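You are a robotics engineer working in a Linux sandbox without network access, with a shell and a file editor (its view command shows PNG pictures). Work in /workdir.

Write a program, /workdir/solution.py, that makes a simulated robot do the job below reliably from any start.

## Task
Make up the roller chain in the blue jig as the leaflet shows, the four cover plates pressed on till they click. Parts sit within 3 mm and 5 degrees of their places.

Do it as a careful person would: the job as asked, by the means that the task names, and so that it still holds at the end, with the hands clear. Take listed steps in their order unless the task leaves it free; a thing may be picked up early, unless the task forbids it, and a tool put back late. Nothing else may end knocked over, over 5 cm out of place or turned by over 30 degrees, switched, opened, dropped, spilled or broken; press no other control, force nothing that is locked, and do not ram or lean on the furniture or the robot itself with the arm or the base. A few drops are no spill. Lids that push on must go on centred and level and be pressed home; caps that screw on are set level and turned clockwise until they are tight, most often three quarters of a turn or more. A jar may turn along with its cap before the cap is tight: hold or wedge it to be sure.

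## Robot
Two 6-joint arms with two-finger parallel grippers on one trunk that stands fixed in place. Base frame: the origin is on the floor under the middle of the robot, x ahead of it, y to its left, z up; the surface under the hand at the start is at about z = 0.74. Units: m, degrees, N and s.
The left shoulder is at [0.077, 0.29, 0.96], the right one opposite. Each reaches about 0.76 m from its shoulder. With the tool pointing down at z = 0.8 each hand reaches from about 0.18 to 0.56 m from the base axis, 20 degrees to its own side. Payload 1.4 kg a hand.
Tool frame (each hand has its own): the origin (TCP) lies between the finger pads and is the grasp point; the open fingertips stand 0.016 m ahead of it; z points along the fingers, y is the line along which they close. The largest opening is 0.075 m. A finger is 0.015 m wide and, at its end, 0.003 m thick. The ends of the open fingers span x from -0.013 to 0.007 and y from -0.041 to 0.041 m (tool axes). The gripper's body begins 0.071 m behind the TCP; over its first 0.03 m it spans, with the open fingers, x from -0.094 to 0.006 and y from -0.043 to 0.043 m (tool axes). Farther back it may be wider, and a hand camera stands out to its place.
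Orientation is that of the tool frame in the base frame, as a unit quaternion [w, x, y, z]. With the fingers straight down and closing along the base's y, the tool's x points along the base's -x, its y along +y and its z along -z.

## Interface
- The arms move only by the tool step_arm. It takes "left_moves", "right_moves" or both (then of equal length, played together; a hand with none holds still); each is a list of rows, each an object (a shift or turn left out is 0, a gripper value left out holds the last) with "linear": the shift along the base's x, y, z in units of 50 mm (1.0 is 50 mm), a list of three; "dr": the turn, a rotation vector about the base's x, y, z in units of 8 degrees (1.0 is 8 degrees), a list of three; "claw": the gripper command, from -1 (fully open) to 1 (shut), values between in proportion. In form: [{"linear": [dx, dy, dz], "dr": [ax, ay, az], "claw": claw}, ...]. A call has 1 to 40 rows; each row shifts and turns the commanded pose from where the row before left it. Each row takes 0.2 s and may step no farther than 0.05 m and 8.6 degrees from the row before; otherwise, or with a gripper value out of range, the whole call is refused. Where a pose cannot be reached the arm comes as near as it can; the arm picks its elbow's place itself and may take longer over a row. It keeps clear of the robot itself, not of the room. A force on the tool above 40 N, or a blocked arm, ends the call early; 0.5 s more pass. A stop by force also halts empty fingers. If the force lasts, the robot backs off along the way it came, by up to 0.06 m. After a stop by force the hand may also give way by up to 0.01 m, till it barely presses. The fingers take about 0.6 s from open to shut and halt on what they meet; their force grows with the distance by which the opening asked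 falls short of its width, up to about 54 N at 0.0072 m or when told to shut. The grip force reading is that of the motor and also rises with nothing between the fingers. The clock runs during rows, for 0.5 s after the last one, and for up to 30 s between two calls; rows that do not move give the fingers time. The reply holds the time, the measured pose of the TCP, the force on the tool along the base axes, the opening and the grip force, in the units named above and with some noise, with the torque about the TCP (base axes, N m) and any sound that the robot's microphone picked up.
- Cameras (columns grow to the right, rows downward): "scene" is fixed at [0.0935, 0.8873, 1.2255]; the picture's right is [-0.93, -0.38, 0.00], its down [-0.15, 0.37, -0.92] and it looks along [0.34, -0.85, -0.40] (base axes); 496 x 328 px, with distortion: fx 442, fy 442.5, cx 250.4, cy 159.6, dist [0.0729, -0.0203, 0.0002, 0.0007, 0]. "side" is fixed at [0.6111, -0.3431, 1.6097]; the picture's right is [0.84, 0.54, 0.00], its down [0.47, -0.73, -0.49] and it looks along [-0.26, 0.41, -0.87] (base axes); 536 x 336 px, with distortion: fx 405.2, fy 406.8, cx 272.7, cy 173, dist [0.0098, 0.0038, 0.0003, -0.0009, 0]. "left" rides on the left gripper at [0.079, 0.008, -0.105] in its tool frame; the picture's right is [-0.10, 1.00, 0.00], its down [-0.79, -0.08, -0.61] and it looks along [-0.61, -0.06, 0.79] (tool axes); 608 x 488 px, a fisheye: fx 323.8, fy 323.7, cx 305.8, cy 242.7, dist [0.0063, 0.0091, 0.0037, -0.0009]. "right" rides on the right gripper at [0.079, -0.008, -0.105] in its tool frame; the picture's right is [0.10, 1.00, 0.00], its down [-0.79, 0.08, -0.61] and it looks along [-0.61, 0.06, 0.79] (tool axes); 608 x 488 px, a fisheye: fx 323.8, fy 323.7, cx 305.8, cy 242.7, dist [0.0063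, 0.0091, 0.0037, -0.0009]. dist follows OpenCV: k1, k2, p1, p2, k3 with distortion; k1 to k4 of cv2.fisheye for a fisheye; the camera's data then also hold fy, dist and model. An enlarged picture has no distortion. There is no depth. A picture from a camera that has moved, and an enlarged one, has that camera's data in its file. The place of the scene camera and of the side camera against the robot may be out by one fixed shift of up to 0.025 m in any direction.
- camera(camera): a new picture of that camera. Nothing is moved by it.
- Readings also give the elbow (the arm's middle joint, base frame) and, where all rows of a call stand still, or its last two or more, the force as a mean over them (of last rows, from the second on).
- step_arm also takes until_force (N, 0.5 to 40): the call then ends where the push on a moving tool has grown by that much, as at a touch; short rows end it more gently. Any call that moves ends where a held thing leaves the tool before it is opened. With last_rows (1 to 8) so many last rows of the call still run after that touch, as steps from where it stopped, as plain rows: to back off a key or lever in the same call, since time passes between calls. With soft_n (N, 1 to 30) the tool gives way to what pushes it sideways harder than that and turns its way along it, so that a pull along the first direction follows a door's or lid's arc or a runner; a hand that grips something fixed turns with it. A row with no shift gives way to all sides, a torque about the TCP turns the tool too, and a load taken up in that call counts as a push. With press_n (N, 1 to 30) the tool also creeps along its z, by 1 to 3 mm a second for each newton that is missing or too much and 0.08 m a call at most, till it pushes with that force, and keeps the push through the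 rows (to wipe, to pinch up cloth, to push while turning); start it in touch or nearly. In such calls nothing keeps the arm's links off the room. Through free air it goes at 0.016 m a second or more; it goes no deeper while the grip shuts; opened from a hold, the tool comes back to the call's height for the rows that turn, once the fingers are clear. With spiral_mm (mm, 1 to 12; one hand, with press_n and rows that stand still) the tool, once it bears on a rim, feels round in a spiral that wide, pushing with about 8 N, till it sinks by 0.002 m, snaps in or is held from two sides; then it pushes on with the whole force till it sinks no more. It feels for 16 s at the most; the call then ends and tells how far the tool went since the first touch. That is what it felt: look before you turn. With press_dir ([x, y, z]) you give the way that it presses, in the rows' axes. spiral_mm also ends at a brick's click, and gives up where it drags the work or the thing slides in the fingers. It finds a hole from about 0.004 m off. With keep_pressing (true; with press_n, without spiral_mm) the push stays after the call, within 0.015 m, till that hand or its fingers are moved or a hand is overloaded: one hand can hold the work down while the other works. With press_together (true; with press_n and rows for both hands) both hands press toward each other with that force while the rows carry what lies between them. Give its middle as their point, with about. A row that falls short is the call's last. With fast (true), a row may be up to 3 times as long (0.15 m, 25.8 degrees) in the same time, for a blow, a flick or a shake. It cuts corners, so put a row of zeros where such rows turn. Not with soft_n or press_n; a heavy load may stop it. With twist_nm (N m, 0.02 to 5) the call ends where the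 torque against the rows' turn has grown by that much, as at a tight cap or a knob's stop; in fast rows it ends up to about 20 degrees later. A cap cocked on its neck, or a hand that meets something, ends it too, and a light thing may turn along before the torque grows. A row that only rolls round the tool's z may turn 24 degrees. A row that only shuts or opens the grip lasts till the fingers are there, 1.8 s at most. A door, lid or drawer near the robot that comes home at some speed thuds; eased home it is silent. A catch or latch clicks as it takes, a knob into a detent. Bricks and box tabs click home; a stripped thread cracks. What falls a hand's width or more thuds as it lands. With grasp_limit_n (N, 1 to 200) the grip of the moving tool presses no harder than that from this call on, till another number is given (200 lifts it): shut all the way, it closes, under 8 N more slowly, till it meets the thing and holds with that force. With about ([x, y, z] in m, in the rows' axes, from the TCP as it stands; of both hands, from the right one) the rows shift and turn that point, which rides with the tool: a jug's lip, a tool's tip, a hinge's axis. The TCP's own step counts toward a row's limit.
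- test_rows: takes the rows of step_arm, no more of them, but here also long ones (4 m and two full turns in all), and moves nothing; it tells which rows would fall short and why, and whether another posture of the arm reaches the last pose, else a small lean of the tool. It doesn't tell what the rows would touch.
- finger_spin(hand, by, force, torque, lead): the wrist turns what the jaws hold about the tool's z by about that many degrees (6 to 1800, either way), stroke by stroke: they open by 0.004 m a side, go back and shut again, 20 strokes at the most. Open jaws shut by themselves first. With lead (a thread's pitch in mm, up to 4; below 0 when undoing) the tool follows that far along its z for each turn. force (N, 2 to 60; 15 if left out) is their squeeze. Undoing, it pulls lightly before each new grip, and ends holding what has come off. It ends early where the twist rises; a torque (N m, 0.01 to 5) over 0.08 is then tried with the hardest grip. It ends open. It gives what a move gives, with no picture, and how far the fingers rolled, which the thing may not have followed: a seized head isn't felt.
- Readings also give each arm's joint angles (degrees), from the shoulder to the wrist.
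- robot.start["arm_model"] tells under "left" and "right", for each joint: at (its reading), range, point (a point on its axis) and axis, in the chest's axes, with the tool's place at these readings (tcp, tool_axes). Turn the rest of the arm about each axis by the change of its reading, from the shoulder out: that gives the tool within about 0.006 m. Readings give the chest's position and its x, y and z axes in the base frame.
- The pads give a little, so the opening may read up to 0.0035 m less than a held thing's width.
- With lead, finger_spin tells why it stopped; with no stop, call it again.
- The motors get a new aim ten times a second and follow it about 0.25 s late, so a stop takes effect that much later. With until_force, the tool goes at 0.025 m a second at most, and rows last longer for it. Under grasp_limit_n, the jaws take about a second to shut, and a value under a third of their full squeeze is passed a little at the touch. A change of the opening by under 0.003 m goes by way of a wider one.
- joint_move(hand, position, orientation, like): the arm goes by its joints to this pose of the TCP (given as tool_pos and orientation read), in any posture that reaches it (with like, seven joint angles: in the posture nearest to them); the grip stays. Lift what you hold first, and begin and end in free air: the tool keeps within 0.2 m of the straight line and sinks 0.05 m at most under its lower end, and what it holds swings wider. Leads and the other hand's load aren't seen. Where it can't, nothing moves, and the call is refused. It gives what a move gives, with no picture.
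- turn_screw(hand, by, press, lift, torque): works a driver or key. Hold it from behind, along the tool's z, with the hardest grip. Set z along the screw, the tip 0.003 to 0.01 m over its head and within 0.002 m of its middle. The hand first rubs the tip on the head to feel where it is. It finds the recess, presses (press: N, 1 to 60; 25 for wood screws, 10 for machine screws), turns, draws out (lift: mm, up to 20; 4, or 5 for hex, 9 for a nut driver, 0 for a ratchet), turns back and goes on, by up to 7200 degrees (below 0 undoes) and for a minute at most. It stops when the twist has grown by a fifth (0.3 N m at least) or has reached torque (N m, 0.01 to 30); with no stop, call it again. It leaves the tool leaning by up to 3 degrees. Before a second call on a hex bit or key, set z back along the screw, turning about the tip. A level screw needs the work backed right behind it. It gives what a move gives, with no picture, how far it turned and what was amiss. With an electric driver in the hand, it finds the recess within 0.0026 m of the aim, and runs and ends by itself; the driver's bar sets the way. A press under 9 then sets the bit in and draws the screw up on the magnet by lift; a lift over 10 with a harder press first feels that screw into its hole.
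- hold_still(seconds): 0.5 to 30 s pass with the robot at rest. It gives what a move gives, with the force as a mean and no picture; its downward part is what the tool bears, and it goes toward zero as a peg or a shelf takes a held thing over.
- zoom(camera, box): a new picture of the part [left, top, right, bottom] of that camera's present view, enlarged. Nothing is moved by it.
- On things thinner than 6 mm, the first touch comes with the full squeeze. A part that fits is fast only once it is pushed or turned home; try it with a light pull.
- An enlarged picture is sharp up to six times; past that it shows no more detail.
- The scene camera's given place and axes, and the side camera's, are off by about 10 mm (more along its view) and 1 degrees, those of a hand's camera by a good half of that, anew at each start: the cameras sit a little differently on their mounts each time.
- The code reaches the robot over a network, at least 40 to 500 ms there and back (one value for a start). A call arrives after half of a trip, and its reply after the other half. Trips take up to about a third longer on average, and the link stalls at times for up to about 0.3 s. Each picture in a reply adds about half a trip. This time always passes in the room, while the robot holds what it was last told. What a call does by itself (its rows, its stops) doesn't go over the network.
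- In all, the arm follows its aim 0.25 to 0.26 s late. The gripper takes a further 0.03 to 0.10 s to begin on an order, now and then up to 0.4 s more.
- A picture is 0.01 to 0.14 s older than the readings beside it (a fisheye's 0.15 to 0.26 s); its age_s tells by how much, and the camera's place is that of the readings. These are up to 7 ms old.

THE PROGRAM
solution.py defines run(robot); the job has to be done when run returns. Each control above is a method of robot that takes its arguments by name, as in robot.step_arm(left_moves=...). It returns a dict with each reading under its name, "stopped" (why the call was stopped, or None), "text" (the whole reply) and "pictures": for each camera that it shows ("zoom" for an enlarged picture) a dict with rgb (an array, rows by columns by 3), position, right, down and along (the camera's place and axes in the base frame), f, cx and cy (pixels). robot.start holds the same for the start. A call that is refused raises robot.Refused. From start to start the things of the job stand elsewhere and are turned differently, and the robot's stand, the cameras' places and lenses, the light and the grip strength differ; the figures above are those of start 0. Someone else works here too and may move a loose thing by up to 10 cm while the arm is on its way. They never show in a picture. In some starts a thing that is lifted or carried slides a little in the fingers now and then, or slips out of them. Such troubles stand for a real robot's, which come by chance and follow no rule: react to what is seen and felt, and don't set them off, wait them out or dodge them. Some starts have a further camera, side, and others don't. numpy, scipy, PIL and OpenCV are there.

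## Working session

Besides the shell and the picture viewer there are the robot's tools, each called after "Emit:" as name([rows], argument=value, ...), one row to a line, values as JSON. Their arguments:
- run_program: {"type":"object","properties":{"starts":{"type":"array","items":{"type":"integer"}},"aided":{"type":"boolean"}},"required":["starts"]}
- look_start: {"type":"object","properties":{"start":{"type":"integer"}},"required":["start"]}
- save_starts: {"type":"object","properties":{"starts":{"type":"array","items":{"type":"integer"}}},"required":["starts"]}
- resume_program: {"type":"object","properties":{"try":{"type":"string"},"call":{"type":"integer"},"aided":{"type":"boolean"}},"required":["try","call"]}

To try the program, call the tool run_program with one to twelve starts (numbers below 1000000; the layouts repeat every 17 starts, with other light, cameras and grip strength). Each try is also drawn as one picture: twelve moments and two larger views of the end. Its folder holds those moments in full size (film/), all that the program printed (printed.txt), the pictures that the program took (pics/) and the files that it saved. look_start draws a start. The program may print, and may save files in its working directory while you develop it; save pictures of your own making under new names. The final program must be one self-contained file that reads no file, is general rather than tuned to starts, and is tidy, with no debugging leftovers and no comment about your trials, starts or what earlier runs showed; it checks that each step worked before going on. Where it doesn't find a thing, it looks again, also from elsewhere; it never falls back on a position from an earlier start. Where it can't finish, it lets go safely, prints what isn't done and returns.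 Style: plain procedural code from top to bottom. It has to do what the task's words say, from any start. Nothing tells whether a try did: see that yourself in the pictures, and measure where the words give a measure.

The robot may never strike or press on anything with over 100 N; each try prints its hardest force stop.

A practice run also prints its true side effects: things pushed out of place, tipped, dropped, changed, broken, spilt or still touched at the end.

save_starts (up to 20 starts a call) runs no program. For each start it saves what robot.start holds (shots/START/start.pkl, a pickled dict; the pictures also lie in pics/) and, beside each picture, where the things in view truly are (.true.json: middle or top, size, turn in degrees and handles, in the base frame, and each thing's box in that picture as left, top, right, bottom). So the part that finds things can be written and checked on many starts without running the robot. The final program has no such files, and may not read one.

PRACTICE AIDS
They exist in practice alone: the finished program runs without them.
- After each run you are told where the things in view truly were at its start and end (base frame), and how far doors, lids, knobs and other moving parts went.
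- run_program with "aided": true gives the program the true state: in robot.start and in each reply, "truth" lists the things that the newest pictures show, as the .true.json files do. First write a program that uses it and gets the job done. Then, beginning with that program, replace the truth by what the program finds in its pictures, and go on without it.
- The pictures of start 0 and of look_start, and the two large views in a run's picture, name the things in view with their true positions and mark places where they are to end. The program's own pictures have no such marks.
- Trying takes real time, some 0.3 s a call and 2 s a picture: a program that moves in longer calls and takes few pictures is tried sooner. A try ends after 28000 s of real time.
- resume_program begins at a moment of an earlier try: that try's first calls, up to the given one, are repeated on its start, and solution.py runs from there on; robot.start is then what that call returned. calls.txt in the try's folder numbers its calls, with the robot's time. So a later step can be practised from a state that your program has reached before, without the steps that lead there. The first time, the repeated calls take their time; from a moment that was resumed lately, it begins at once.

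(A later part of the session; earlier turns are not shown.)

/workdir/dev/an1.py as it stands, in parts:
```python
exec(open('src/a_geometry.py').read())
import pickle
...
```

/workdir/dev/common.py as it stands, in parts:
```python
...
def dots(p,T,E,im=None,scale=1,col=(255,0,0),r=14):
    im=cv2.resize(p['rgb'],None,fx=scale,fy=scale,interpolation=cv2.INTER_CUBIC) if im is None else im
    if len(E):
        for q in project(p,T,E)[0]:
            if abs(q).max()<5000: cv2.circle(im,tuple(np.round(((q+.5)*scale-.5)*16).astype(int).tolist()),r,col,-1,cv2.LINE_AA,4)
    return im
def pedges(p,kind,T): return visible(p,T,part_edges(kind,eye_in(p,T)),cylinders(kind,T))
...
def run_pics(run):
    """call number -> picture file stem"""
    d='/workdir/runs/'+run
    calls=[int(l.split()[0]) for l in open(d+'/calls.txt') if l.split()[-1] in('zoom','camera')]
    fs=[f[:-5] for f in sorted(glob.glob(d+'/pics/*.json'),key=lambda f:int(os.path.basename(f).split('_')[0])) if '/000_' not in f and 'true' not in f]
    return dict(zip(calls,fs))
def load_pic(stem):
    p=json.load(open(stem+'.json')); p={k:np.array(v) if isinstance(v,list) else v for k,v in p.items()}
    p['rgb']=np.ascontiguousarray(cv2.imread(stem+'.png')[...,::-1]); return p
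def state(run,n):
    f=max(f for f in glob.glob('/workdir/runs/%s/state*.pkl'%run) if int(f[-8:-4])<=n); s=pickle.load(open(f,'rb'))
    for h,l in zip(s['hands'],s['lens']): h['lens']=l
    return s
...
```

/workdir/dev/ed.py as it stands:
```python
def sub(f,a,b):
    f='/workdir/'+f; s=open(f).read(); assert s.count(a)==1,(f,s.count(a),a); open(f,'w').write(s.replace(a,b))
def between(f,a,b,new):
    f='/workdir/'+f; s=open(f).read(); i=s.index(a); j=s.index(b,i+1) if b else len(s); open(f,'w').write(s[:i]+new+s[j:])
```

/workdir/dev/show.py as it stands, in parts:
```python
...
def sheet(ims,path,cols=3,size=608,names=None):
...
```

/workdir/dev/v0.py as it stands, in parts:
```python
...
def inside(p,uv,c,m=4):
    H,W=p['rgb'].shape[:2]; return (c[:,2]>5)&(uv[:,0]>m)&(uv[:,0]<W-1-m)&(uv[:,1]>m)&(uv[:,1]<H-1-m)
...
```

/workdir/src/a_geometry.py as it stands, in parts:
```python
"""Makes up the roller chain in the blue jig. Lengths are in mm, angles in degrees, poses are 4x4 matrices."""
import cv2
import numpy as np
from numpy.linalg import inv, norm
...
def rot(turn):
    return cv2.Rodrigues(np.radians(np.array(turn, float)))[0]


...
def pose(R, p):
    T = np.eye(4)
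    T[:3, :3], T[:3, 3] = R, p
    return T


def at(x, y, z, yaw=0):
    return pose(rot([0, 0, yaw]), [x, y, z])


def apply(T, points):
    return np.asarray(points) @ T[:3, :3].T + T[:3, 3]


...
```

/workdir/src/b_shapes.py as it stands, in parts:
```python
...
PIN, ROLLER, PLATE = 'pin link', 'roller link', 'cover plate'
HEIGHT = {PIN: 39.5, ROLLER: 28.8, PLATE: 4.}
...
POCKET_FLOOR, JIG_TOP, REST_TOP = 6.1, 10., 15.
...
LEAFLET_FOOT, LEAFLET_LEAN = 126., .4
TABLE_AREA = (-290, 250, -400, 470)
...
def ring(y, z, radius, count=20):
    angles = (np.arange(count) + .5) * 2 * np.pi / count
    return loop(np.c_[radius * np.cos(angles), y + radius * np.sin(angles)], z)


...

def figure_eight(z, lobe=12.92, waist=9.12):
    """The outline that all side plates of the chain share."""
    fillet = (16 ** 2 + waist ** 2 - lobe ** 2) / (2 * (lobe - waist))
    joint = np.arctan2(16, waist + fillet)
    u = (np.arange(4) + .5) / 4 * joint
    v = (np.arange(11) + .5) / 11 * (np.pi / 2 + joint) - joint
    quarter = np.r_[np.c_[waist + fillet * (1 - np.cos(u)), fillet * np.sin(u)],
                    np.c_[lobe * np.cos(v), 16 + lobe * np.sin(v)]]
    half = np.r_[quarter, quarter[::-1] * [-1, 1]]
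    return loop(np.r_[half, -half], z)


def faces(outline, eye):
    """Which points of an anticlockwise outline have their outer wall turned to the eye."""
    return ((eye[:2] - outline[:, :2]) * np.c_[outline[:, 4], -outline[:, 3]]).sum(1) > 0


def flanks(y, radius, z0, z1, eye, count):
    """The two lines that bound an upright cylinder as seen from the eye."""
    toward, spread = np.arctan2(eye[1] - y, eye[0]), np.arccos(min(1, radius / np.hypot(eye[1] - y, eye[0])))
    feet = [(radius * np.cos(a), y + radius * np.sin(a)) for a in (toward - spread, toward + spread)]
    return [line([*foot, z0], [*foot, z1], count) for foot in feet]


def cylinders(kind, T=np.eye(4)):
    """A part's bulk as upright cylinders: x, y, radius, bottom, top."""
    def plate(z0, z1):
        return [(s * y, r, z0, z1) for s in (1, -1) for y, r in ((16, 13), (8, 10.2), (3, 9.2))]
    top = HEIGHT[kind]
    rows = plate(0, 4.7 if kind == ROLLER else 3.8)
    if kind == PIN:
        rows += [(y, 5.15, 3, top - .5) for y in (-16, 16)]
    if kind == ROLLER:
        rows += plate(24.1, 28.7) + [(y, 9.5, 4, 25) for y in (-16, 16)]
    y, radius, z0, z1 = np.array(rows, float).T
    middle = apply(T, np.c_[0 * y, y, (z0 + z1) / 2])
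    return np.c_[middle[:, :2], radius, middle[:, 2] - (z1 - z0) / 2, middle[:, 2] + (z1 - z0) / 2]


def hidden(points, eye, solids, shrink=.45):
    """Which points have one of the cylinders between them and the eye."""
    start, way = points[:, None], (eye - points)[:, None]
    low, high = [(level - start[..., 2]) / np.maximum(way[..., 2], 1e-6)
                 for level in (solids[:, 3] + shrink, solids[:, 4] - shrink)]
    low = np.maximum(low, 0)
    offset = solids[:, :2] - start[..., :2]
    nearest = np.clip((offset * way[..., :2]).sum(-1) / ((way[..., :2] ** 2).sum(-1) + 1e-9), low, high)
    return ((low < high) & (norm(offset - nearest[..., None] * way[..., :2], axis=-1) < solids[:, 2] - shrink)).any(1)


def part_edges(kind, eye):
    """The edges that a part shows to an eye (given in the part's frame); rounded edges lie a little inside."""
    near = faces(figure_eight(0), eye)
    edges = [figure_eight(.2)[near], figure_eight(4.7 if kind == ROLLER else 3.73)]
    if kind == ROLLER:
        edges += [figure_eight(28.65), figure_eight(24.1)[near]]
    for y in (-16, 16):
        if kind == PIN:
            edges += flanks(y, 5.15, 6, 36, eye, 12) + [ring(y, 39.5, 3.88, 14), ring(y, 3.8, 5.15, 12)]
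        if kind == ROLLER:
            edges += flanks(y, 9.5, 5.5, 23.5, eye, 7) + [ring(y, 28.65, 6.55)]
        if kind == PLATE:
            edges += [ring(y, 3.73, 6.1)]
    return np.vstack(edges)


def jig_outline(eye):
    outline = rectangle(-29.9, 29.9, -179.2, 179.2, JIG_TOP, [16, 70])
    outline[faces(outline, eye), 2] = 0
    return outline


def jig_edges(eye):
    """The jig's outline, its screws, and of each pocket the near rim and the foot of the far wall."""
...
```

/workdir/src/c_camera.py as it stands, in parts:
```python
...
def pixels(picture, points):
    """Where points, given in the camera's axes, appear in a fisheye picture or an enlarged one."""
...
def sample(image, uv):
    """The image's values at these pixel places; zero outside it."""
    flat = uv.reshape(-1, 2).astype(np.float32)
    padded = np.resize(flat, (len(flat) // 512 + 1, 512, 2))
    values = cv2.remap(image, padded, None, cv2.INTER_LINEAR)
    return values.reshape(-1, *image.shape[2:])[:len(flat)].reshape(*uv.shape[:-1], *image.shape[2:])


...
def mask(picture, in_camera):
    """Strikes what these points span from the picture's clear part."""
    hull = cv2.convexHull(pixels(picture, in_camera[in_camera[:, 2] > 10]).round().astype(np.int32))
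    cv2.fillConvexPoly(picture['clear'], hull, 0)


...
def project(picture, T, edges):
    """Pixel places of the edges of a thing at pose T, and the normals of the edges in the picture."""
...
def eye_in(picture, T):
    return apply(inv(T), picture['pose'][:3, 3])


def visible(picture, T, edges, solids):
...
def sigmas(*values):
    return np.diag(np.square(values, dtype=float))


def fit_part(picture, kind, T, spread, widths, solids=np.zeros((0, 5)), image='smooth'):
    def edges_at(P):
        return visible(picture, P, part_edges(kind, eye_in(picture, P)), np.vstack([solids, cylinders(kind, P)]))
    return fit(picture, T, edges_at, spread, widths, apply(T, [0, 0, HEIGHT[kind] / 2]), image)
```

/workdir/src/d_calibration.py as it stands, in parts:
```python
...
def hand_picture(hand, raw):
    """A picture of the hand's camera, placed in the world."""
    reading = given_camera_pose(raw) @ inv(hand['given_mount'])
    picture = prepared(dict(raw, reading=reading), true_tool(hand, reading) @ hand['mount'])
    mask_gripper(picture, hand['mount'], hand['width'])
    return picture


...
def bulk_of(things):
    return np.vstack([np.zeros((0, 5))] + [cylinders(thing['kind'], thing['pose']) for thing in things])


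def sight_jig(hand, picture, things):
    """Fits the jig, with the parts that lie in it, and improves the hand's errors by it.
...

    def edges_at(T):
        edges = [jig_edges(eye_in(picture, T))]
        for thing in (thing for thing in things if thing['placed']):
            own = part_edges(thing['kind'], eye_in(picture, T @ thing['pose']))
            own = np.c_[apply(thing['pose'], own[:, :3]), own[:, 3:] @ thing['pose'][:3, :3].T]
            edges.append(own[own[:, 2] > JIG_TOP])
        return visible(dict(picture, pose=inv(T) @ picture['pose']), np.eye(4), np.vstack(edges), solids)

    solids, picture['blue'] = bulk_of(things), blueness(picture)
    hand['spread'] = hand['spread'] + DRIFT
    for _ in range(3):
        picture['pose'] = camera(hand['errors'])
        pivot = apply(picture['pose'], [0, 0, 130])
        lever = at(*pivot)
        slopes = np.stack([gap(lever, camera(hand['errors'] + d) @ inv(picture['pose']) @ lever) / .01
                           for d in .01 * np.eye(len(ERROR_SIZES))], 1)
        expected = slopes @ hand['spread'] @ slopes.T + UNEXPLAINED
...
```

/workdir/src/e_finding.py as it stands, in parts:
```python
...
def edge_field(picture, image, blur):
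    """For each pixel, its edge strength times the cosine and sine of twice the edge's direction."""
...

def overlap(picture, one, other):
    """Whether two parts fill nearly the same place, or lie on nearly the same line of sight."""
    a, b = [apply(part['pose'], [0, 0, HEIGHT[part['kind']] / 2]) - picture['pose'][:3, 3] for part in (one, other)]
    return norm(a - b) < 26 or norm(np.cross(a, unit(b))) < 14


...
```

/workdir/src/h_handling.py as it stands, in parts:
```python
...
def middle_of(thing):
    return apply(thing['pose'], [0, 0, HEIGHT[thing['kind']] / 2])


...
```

```bash
cd /workdir; grep -h "snap" runs/018_*/log.txt | grep -v press_n | sed -e 's/.*F /F /' | tr '\n' ';'; echo; grep -B3 snap runs/018_*/log.txt | grep -c "move touch"; grep -e "take " runs/018_start14/log.txt | tail -7 | cut -c1-120; python3 - <<'E'
exec(open('/workdir/dev/ed.py').read())
f='src/b_shapes.py'
sub(f,'''    """A part's bulk as upright cylinders: x, y, radius, bottom, top."""''','''    """A part's bulk as upright cylinders: x, y, radius, bottom, top. They are wider where the part leans."""''')
sub(f,'''    return np.c_[middle[:, :2], radius, middle[:, 2] - (z1 - z0) / 2, middle[:, 2] + (z1 - z0) / 2]
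''','''    lean, half = np.hypot(*T[:2, 2]), (z1 - z0) / 2
    rise = half * abs(T[2, 2]) + radius * lean
    return np.c_[middle[:, :2], radius + half * lean, middle[:, 2] - rise, middle[:, 2] + rise]


def hull(kind):
    """Points that span a part."""
    top = [ring(y, HEIGHT[PIN], 5) for y in (-16, 16)] if kind == PIN else [figure_eight(HEIGHT[kind])]
    return np.vstack([figure_eight(0), figure_eight(3.8), *top])[:, :3]


def rested(kind, R, x, y, floor=0.):
    """The pose of a part that is turned by R, has its middle over (x, y) and touches a floor."""
    middle = R @ [0, 0, HEIGHT[kind] / 2]
    return pose(R, [x - middle[0], y - middle[1], floor - (hull(kind) @ R[2]).min()])
''')
sub(f,'''    low, high = [(level - start[..., 2]) / np.maximum(way[..., 2], 1e-6)
                 for level in (solids[:, 3] + shrink, solids[:, 4] - shrink)]
''','''    low, high = np.sort([(level - start[..., 2]) / (way[..., 2] + 1e-9)
                         for level in (solids[:, 3] + shrink, solids[:, 4] - shrink)], 0)
''')
between(f,'def part_edges','def jig_outline','''def part_edges(kind, eye):
    """The edges that a part shows to an eye (given in the part's frame); rounded edges lie a little inside."""
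    def side_plate(bottom, top):
        near = faces(figure_eight(0), eye)
        return [figure_eight(bottom)[near | (eye[2] < bottom)], figure_eight(top)[near | (eye[2] > top)]]

    edges = side_plate(.2, 4.7) + side_plate(24.1, 28.65) if kind == ROLLER else side_plate(.2, 3.73)
    for y in (-16, 16):
        if kind == PIN:
            edges += flanks(y, 5.15, 6, 36, eye, 12) + [ring(y, 39.5, 3.88, 14), ring(y, 3.8, 5.15, 12)]
        if kind == ROLLER:
            edges += flanks(y, 9.5, 5.5, 23.5, eye, 7) + [ring(y, 28.65, 6.55), ring(y, .2, 6.55)]
        if kind == PLATE:
            edges += [ring(y, 3.73 if eye[2] > 2 else .2, 6.1)]
    edges = np.vstack(edges)
    return edges[~hidden(edges[:, :3], eye, cylinders(kind))]


''')
sub(f,'''def figure_eight(z, lobe''','''@cache
def figure_eight(z, lobe''')
sub('src/a_geometry.py','import cv2\n','from functools import cache\n\nimport cv2\n')
f='src/c_camera.py'
sub(f,"np.vstack([solids, cylinders(kind, P)]))","solids)")
sub(f,"    hull = cv2.convexHull(","    outline = cv2.convexHull(")
sub(f,"picture['clear'], hull, 0)","picture['clear'], outline, 0)")
f='src/d_calibration.py'
between(f,"    def edges_at(T):\n        edges = [jig_edges","    solids, picture","""    def edges_at(T):
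        seen = dict(picture, pose=inv(T) @ picture['pose'])
        edges = [jig_edges(seen['pose'][:3, 3])]
        for thing in (thing for thing in things if thing['placed']):
            own = part_edges(thing['kind'], eye_in(seen, thing['pose']))
            own = np.c_[apply(thing['pose'], own[:, :3]), own[:, 3:] @ thing['pose'][:3, :3].T]
            edges.append(own[own[:, 2] > JIG_TOP])
        return visible(seen, np.eye(4), np.vstack(edges), solids)

""")
f='src/e_finding.py'
sub(f,"def overlap(picture","""def fallen_turns(kind):
    \"\"\"The ways in which a part can lie on a flat floor.\"\"\"
    rolls = {PIN: (0, 102.3, -102.3), ROLLER: (0, 90), PLATE: (0,)}[kind]
    return [rot([0, 0, yaw]) @ rot([0, roll, 0]) for roll in rolls for yaw in range(0, 180, 12)]


def scan(picture, kind, turns, tiles, things, most):
    \"\"\"The likeliest poses of a part with one of these turns, its middle within 15 mm of a tile (x, y, floor).\"\"\"
    def place(points):
        return pixels(picture, apply(inv(picture['pose']), points))

    free = dict(picture, clear=picture['clear'].copy())
    for thing in things:
        mask(free, apply(inv(picture['pose']) @ thing['pose'], hull(thing['kind']) * 1.06))
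    field = edge_field(free, 'brass' if kind == PLATE else 'smooth', picture['f'] / 200)
    grid = np.array([(x, y, 0) for x in np.arange(-14, 15, 2.8) for y in np.arange(-14, 15, 2.8)])
    found = []
    for tile in tiles:
        middle = np.add(tile, [0, 0, 10])
        if norm(sample(field, place(middle + 1.6 * grid)), axis=1).mean() < .04:
            continue
        shifts = place(middle + grid) - place(middle)
        for R in turns:
            T = rested(kind, R, *tile)
            uv, n = project(picture, T, part_edges(kind, eye_in(picture, T))[::2])
            scores = (sample(field, uv + shifts[:, None]) * np.c_[n[:, 0] ** 2 - n[:, 1] ** 2, 2 * n.prod(1)]).sum(2).mean(1)
            found.append((scores.max(), at(*grid[scores.argmax()]) @ T))
    return [T for _, T in sorted(found, key=lambda item: -item[0])[:most]]


def find_fallen(picture, kind, things, turns, tiles):
    \"\"\"Parts of a kind, in any pose, that aren't among the things; the clearest first.\"\"\"
    solids, parts = bulk_of(things), []
    fits = [fit_part(picture, kind, T, sigmas(4, 4, 4, 12, 12, 12), np.multiply(picture['f'] / 324, (3, 2, 2, 1.5, 1, 1, .8, .8)), solids)
            for T in scan(picture, kind, turns, tiles, things, 40)]
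    for result in sorted(fits, key=lambda result: -result['score']):
        part = dict(kind=kind, pose=result['pose'], placed=False, score=result['score'], distance=0.)
        if result['count'] > 60 and not any(overlap(picture, part, other) for other in parts):
            parts.append(part)
    return parts


def tiles_round(point, radius):
    \"\"\"Tiles that cover the table and the jig's top round a point, up to the leaflet's foot.\"\"\"
    return [(x, y, JIG_TOP * (abs(x) < 30 and abs(y) < 180))
            for x in range(TABLE_AREA[0] // 30 * 30 + 15, TABLE_AREA[1], 30) for y in range(*TABLE_AREA[2:], 30)
            if np.hypot(x - point[0], y - point[1]) < radius and (x < LEAFLET_FOOT + 10 or abs(y) > 120)]


def overlap(picture""")
E
cat > dev/an14.py <<'E'
exec(open('/workdir/dev/common.py').read())
ims=[];names=[]
for run,n0,tp in (('018_start7',286,(64,253)),('018_start9',606,(-61,-108))):
    P=run_pics(run); s=state(run,9999)
    for n in [n for n in P if n>=n0][:14]:
        name=P[n].split('_')[-1]
        if name=='zoom': continue
        h=[h for h in s['hands'] if h['name']==name][0]; h['width']=75; h['held']=None
        p=hand_picture(h,load_pic(P[n])); sight_jig(h,p,s['things']); t0=time.time()
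        F=find_fallen(p,ROLLER,s['things'],fallen_turns(ROLLER),tiles_round(p['pose'][:2,3]+[60,0],260))
        print(run,n,'d %.0f t %.1f'%(norm(p['pose'][:3,3]-[*tp,13]),time.time()-t0),['%.2f %d,%d,%d %.1f'%(f['score'],*middle_of(f),f['pose'][2,2]) for f in F[:3]],flush=True)
        if F and norm(p['pose'][:3,3]-[*tp,13])<330: ims.append(dots(p,F[0]['pose'],pedges(p,ROLLER,F[0]['pose']),r=8)); names.append(str(n))
sheet(ims[:6],'/workdir/dev/a.jpg',cols=3,size=500,names=names[:6])
E
sed -i 's/^def pedges.*/def pedges(p,kind,T): return visible(p,T,part_edges(kind,eye_in(p,T)),np.zeros((0,5)))/' dev/common.py; OMP_NUM_THREADS=1 python3 dev/an14.py
```

```text
F [2.6, -2.5, 1.7] w 0.0;F [8.7, -5.5, 0.8] w 0.0002;F [2.9, -1.0, 0.9] w 0.0;F [2.5, 1.1, 1.1] w 0.0;F [4.1, -2.0, 1.5] w 0.0;F [-0.5, 0.0, 5.3] w 0.0;F [0.7, -1.3, 0.3] w 0.0;F [1.8, -1.9, 3.5] w 0.0;F [3.2, -1.1, 0.0] w 0.0;
0
 296  366.3  <take True width 56.1
 306  378.6  take right cover plate (55.1 -78.5 -1.0|-0.1 -0.0 160.9) tilt 10 width 58
 320  396.2  <take False width 74.9
 320  396.2  take right cover plate (66.2 -282.3 15.0|0.3 -0.0 -0.8) tilt 25 width 58
 331  408.8  <take True width 56.4
 353  434.3  take right cover plate (56.2 -79.8 0.1|-0.3 0.1 159.1) tilt 20 width 58
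 366  450.5  <take True width 56.2
018_start7 287 d 282 t 5.0 ['0.67 62,255,13 -0.0', '0.41 -21,45,24 1.0', '0.31 79,275,8 -0.0']
018_start7 289 d 468 t 4.6 ['0.46 -211,7,12 0.2', '0.46 -211,169,15 0.2', '0.44 -211,198,15 0.2']
018_start7 291 d 369 t 3.9 ['0.66 63,256,13 -0.0', '0.42 -8,179,20 0.8', '0.41 149,333,12 -0.1']
018_start7 293 d 184 t 4.8 ['0.73 62,255,12 -0.0', '0.58 -17,107,24 0.0', '0.53 158,179,13 -0.1']
018_start7 297 d 468 t 4.4 ['0.54 -233,28,11 0.3', '0.49 -234,61,12 0.0', '0.45 -210,8,12 0.2']
018_start7 299 d 369 t 4.0 ['0.67 63,256,13 -0.0', '0.42 -8,180,20 0.9', '0.40 84,241,10 0.2']
018_start7 301 d 454 t 4.5 ['0.56 -281,306,13 -0.1', '0.54 -232,204,10 0.1', '0.45 -249,169,12 -0.0']
018_start7 303 d 450 t 5.6 ['0.61 -234,51,11 0.2', '0.55 -242,7,9 -0.0', '0.48 -213,431,14 0.2']
018_start7 305 d 324 t 4.6 ['0.67 63,256,13 -0.0', '0.41 -9,170,21 -0.1', '0.35 3,197,12 -0.1']
018_start7 307 d 429 t 3.1 ['0.37 -18,335,13 -0.4', '0.37 90,335,15 -0.4', '0.37 9,335,14 -0.4']
018_start7 309 d 468 t 4.3 ['0.53 -240,130,17 -0.0', '0.44 -214,457,13 0.2', '0.44 -285,126,13 -0.0']
018_start7 311 d 273 t 3.8 ['0.75 64,258,13 -0.0', '0.50 148,187,11 -0.1', '0.41 185,337,15 -0.3']
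018_start7 314 d 571 t 3.6 ['0.46 -210,137,12 -0.2', '0.46 -101,-260,10 -0.4', '0.45 -68,-258,9 -0.2']
018_start9 607 d 239 t 4.9 ['0.80 -282,-84,12 -0.0', '0.65 -61,-109,13 0.0', '0.45 -11,-166,24 0.1']
018_start9 610 d 424 t 3.8 ['0.64 -232,-20,11 0.1', '0.50 -209,-62,14 -0.0', '0.45 -232,-84,12 0.0']
018_start9 612 d 465 t 4.5 ['0.62 -21,66,21 0.3', '0.52 -22,156,23 0.3', '0.52 171,206,10 -0.1']
018_start9 614 d 514 t 4.6 ['0.64 -11,172,24 -0.4', '0.45 13,358,11 0.1', '0.42 -14,358,12 0.1']
018_start9 616 d 390 t 5.1 ['0.51 -232,-65,11 0.0', '0.49 -209,-45,12 -0.0', '0.43 -205,150,14 0.0']
018_start9 618 d 313 t 4.9 ['0.64 -60,-107,13 -0.0', '0.38 179,230,12 0.1', '0.36 -7,-137,20 0.1']
018_start9 620 d 551 t 4.2 ['0.60 -11,176,23 -0.6', '0.59 -24,131,23 0.4', '0.53 158,331,14 -0.1']
018_start9 622 d 486 t 4.8 ['0.48 -233,112,11 0.1', '0.46 -282,228,14 1.0', '0.45 -218,6,11 -0.0']
018_start9 624 d 447 t 3.6 ['0.50 215,147,11 -0.1', '0.48 181,195,11 -0.1', '0.47 184,162,12 -0.1']
018_start9 627 d 362 t 4.9 ['0.52 0,-193,13 -0.0', '0.48 -205,46,13 -0.1', '0.47 -30,-231,15 -0.0']
018_start9 629 d 324 t 4.9 ['0.65 -61,-110,15 0.0', '0.49 84,-354,8 -0.2', '0.48 153,-353,14 -0.1']
018_start9 631 d 385 t 5.3 ['0.57 97,-392,13 -0.0', '0.55 -60,-109,14 0.0', '0.54 32,-355,16 -0.1']
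018_start9 633 d 332 t 5.8 ['0.71 -235,-236,13 -0.0', '0.50 -258,-99,10 -0.0', '0.45 -230,-91,8 0.0']
018_start9 635 d 240 t 5.1 ['0.87 1,-377,12 -0.2', '0.59 -23,89,24 -0.4', '0.55 0,-193,16 -0.2']
```

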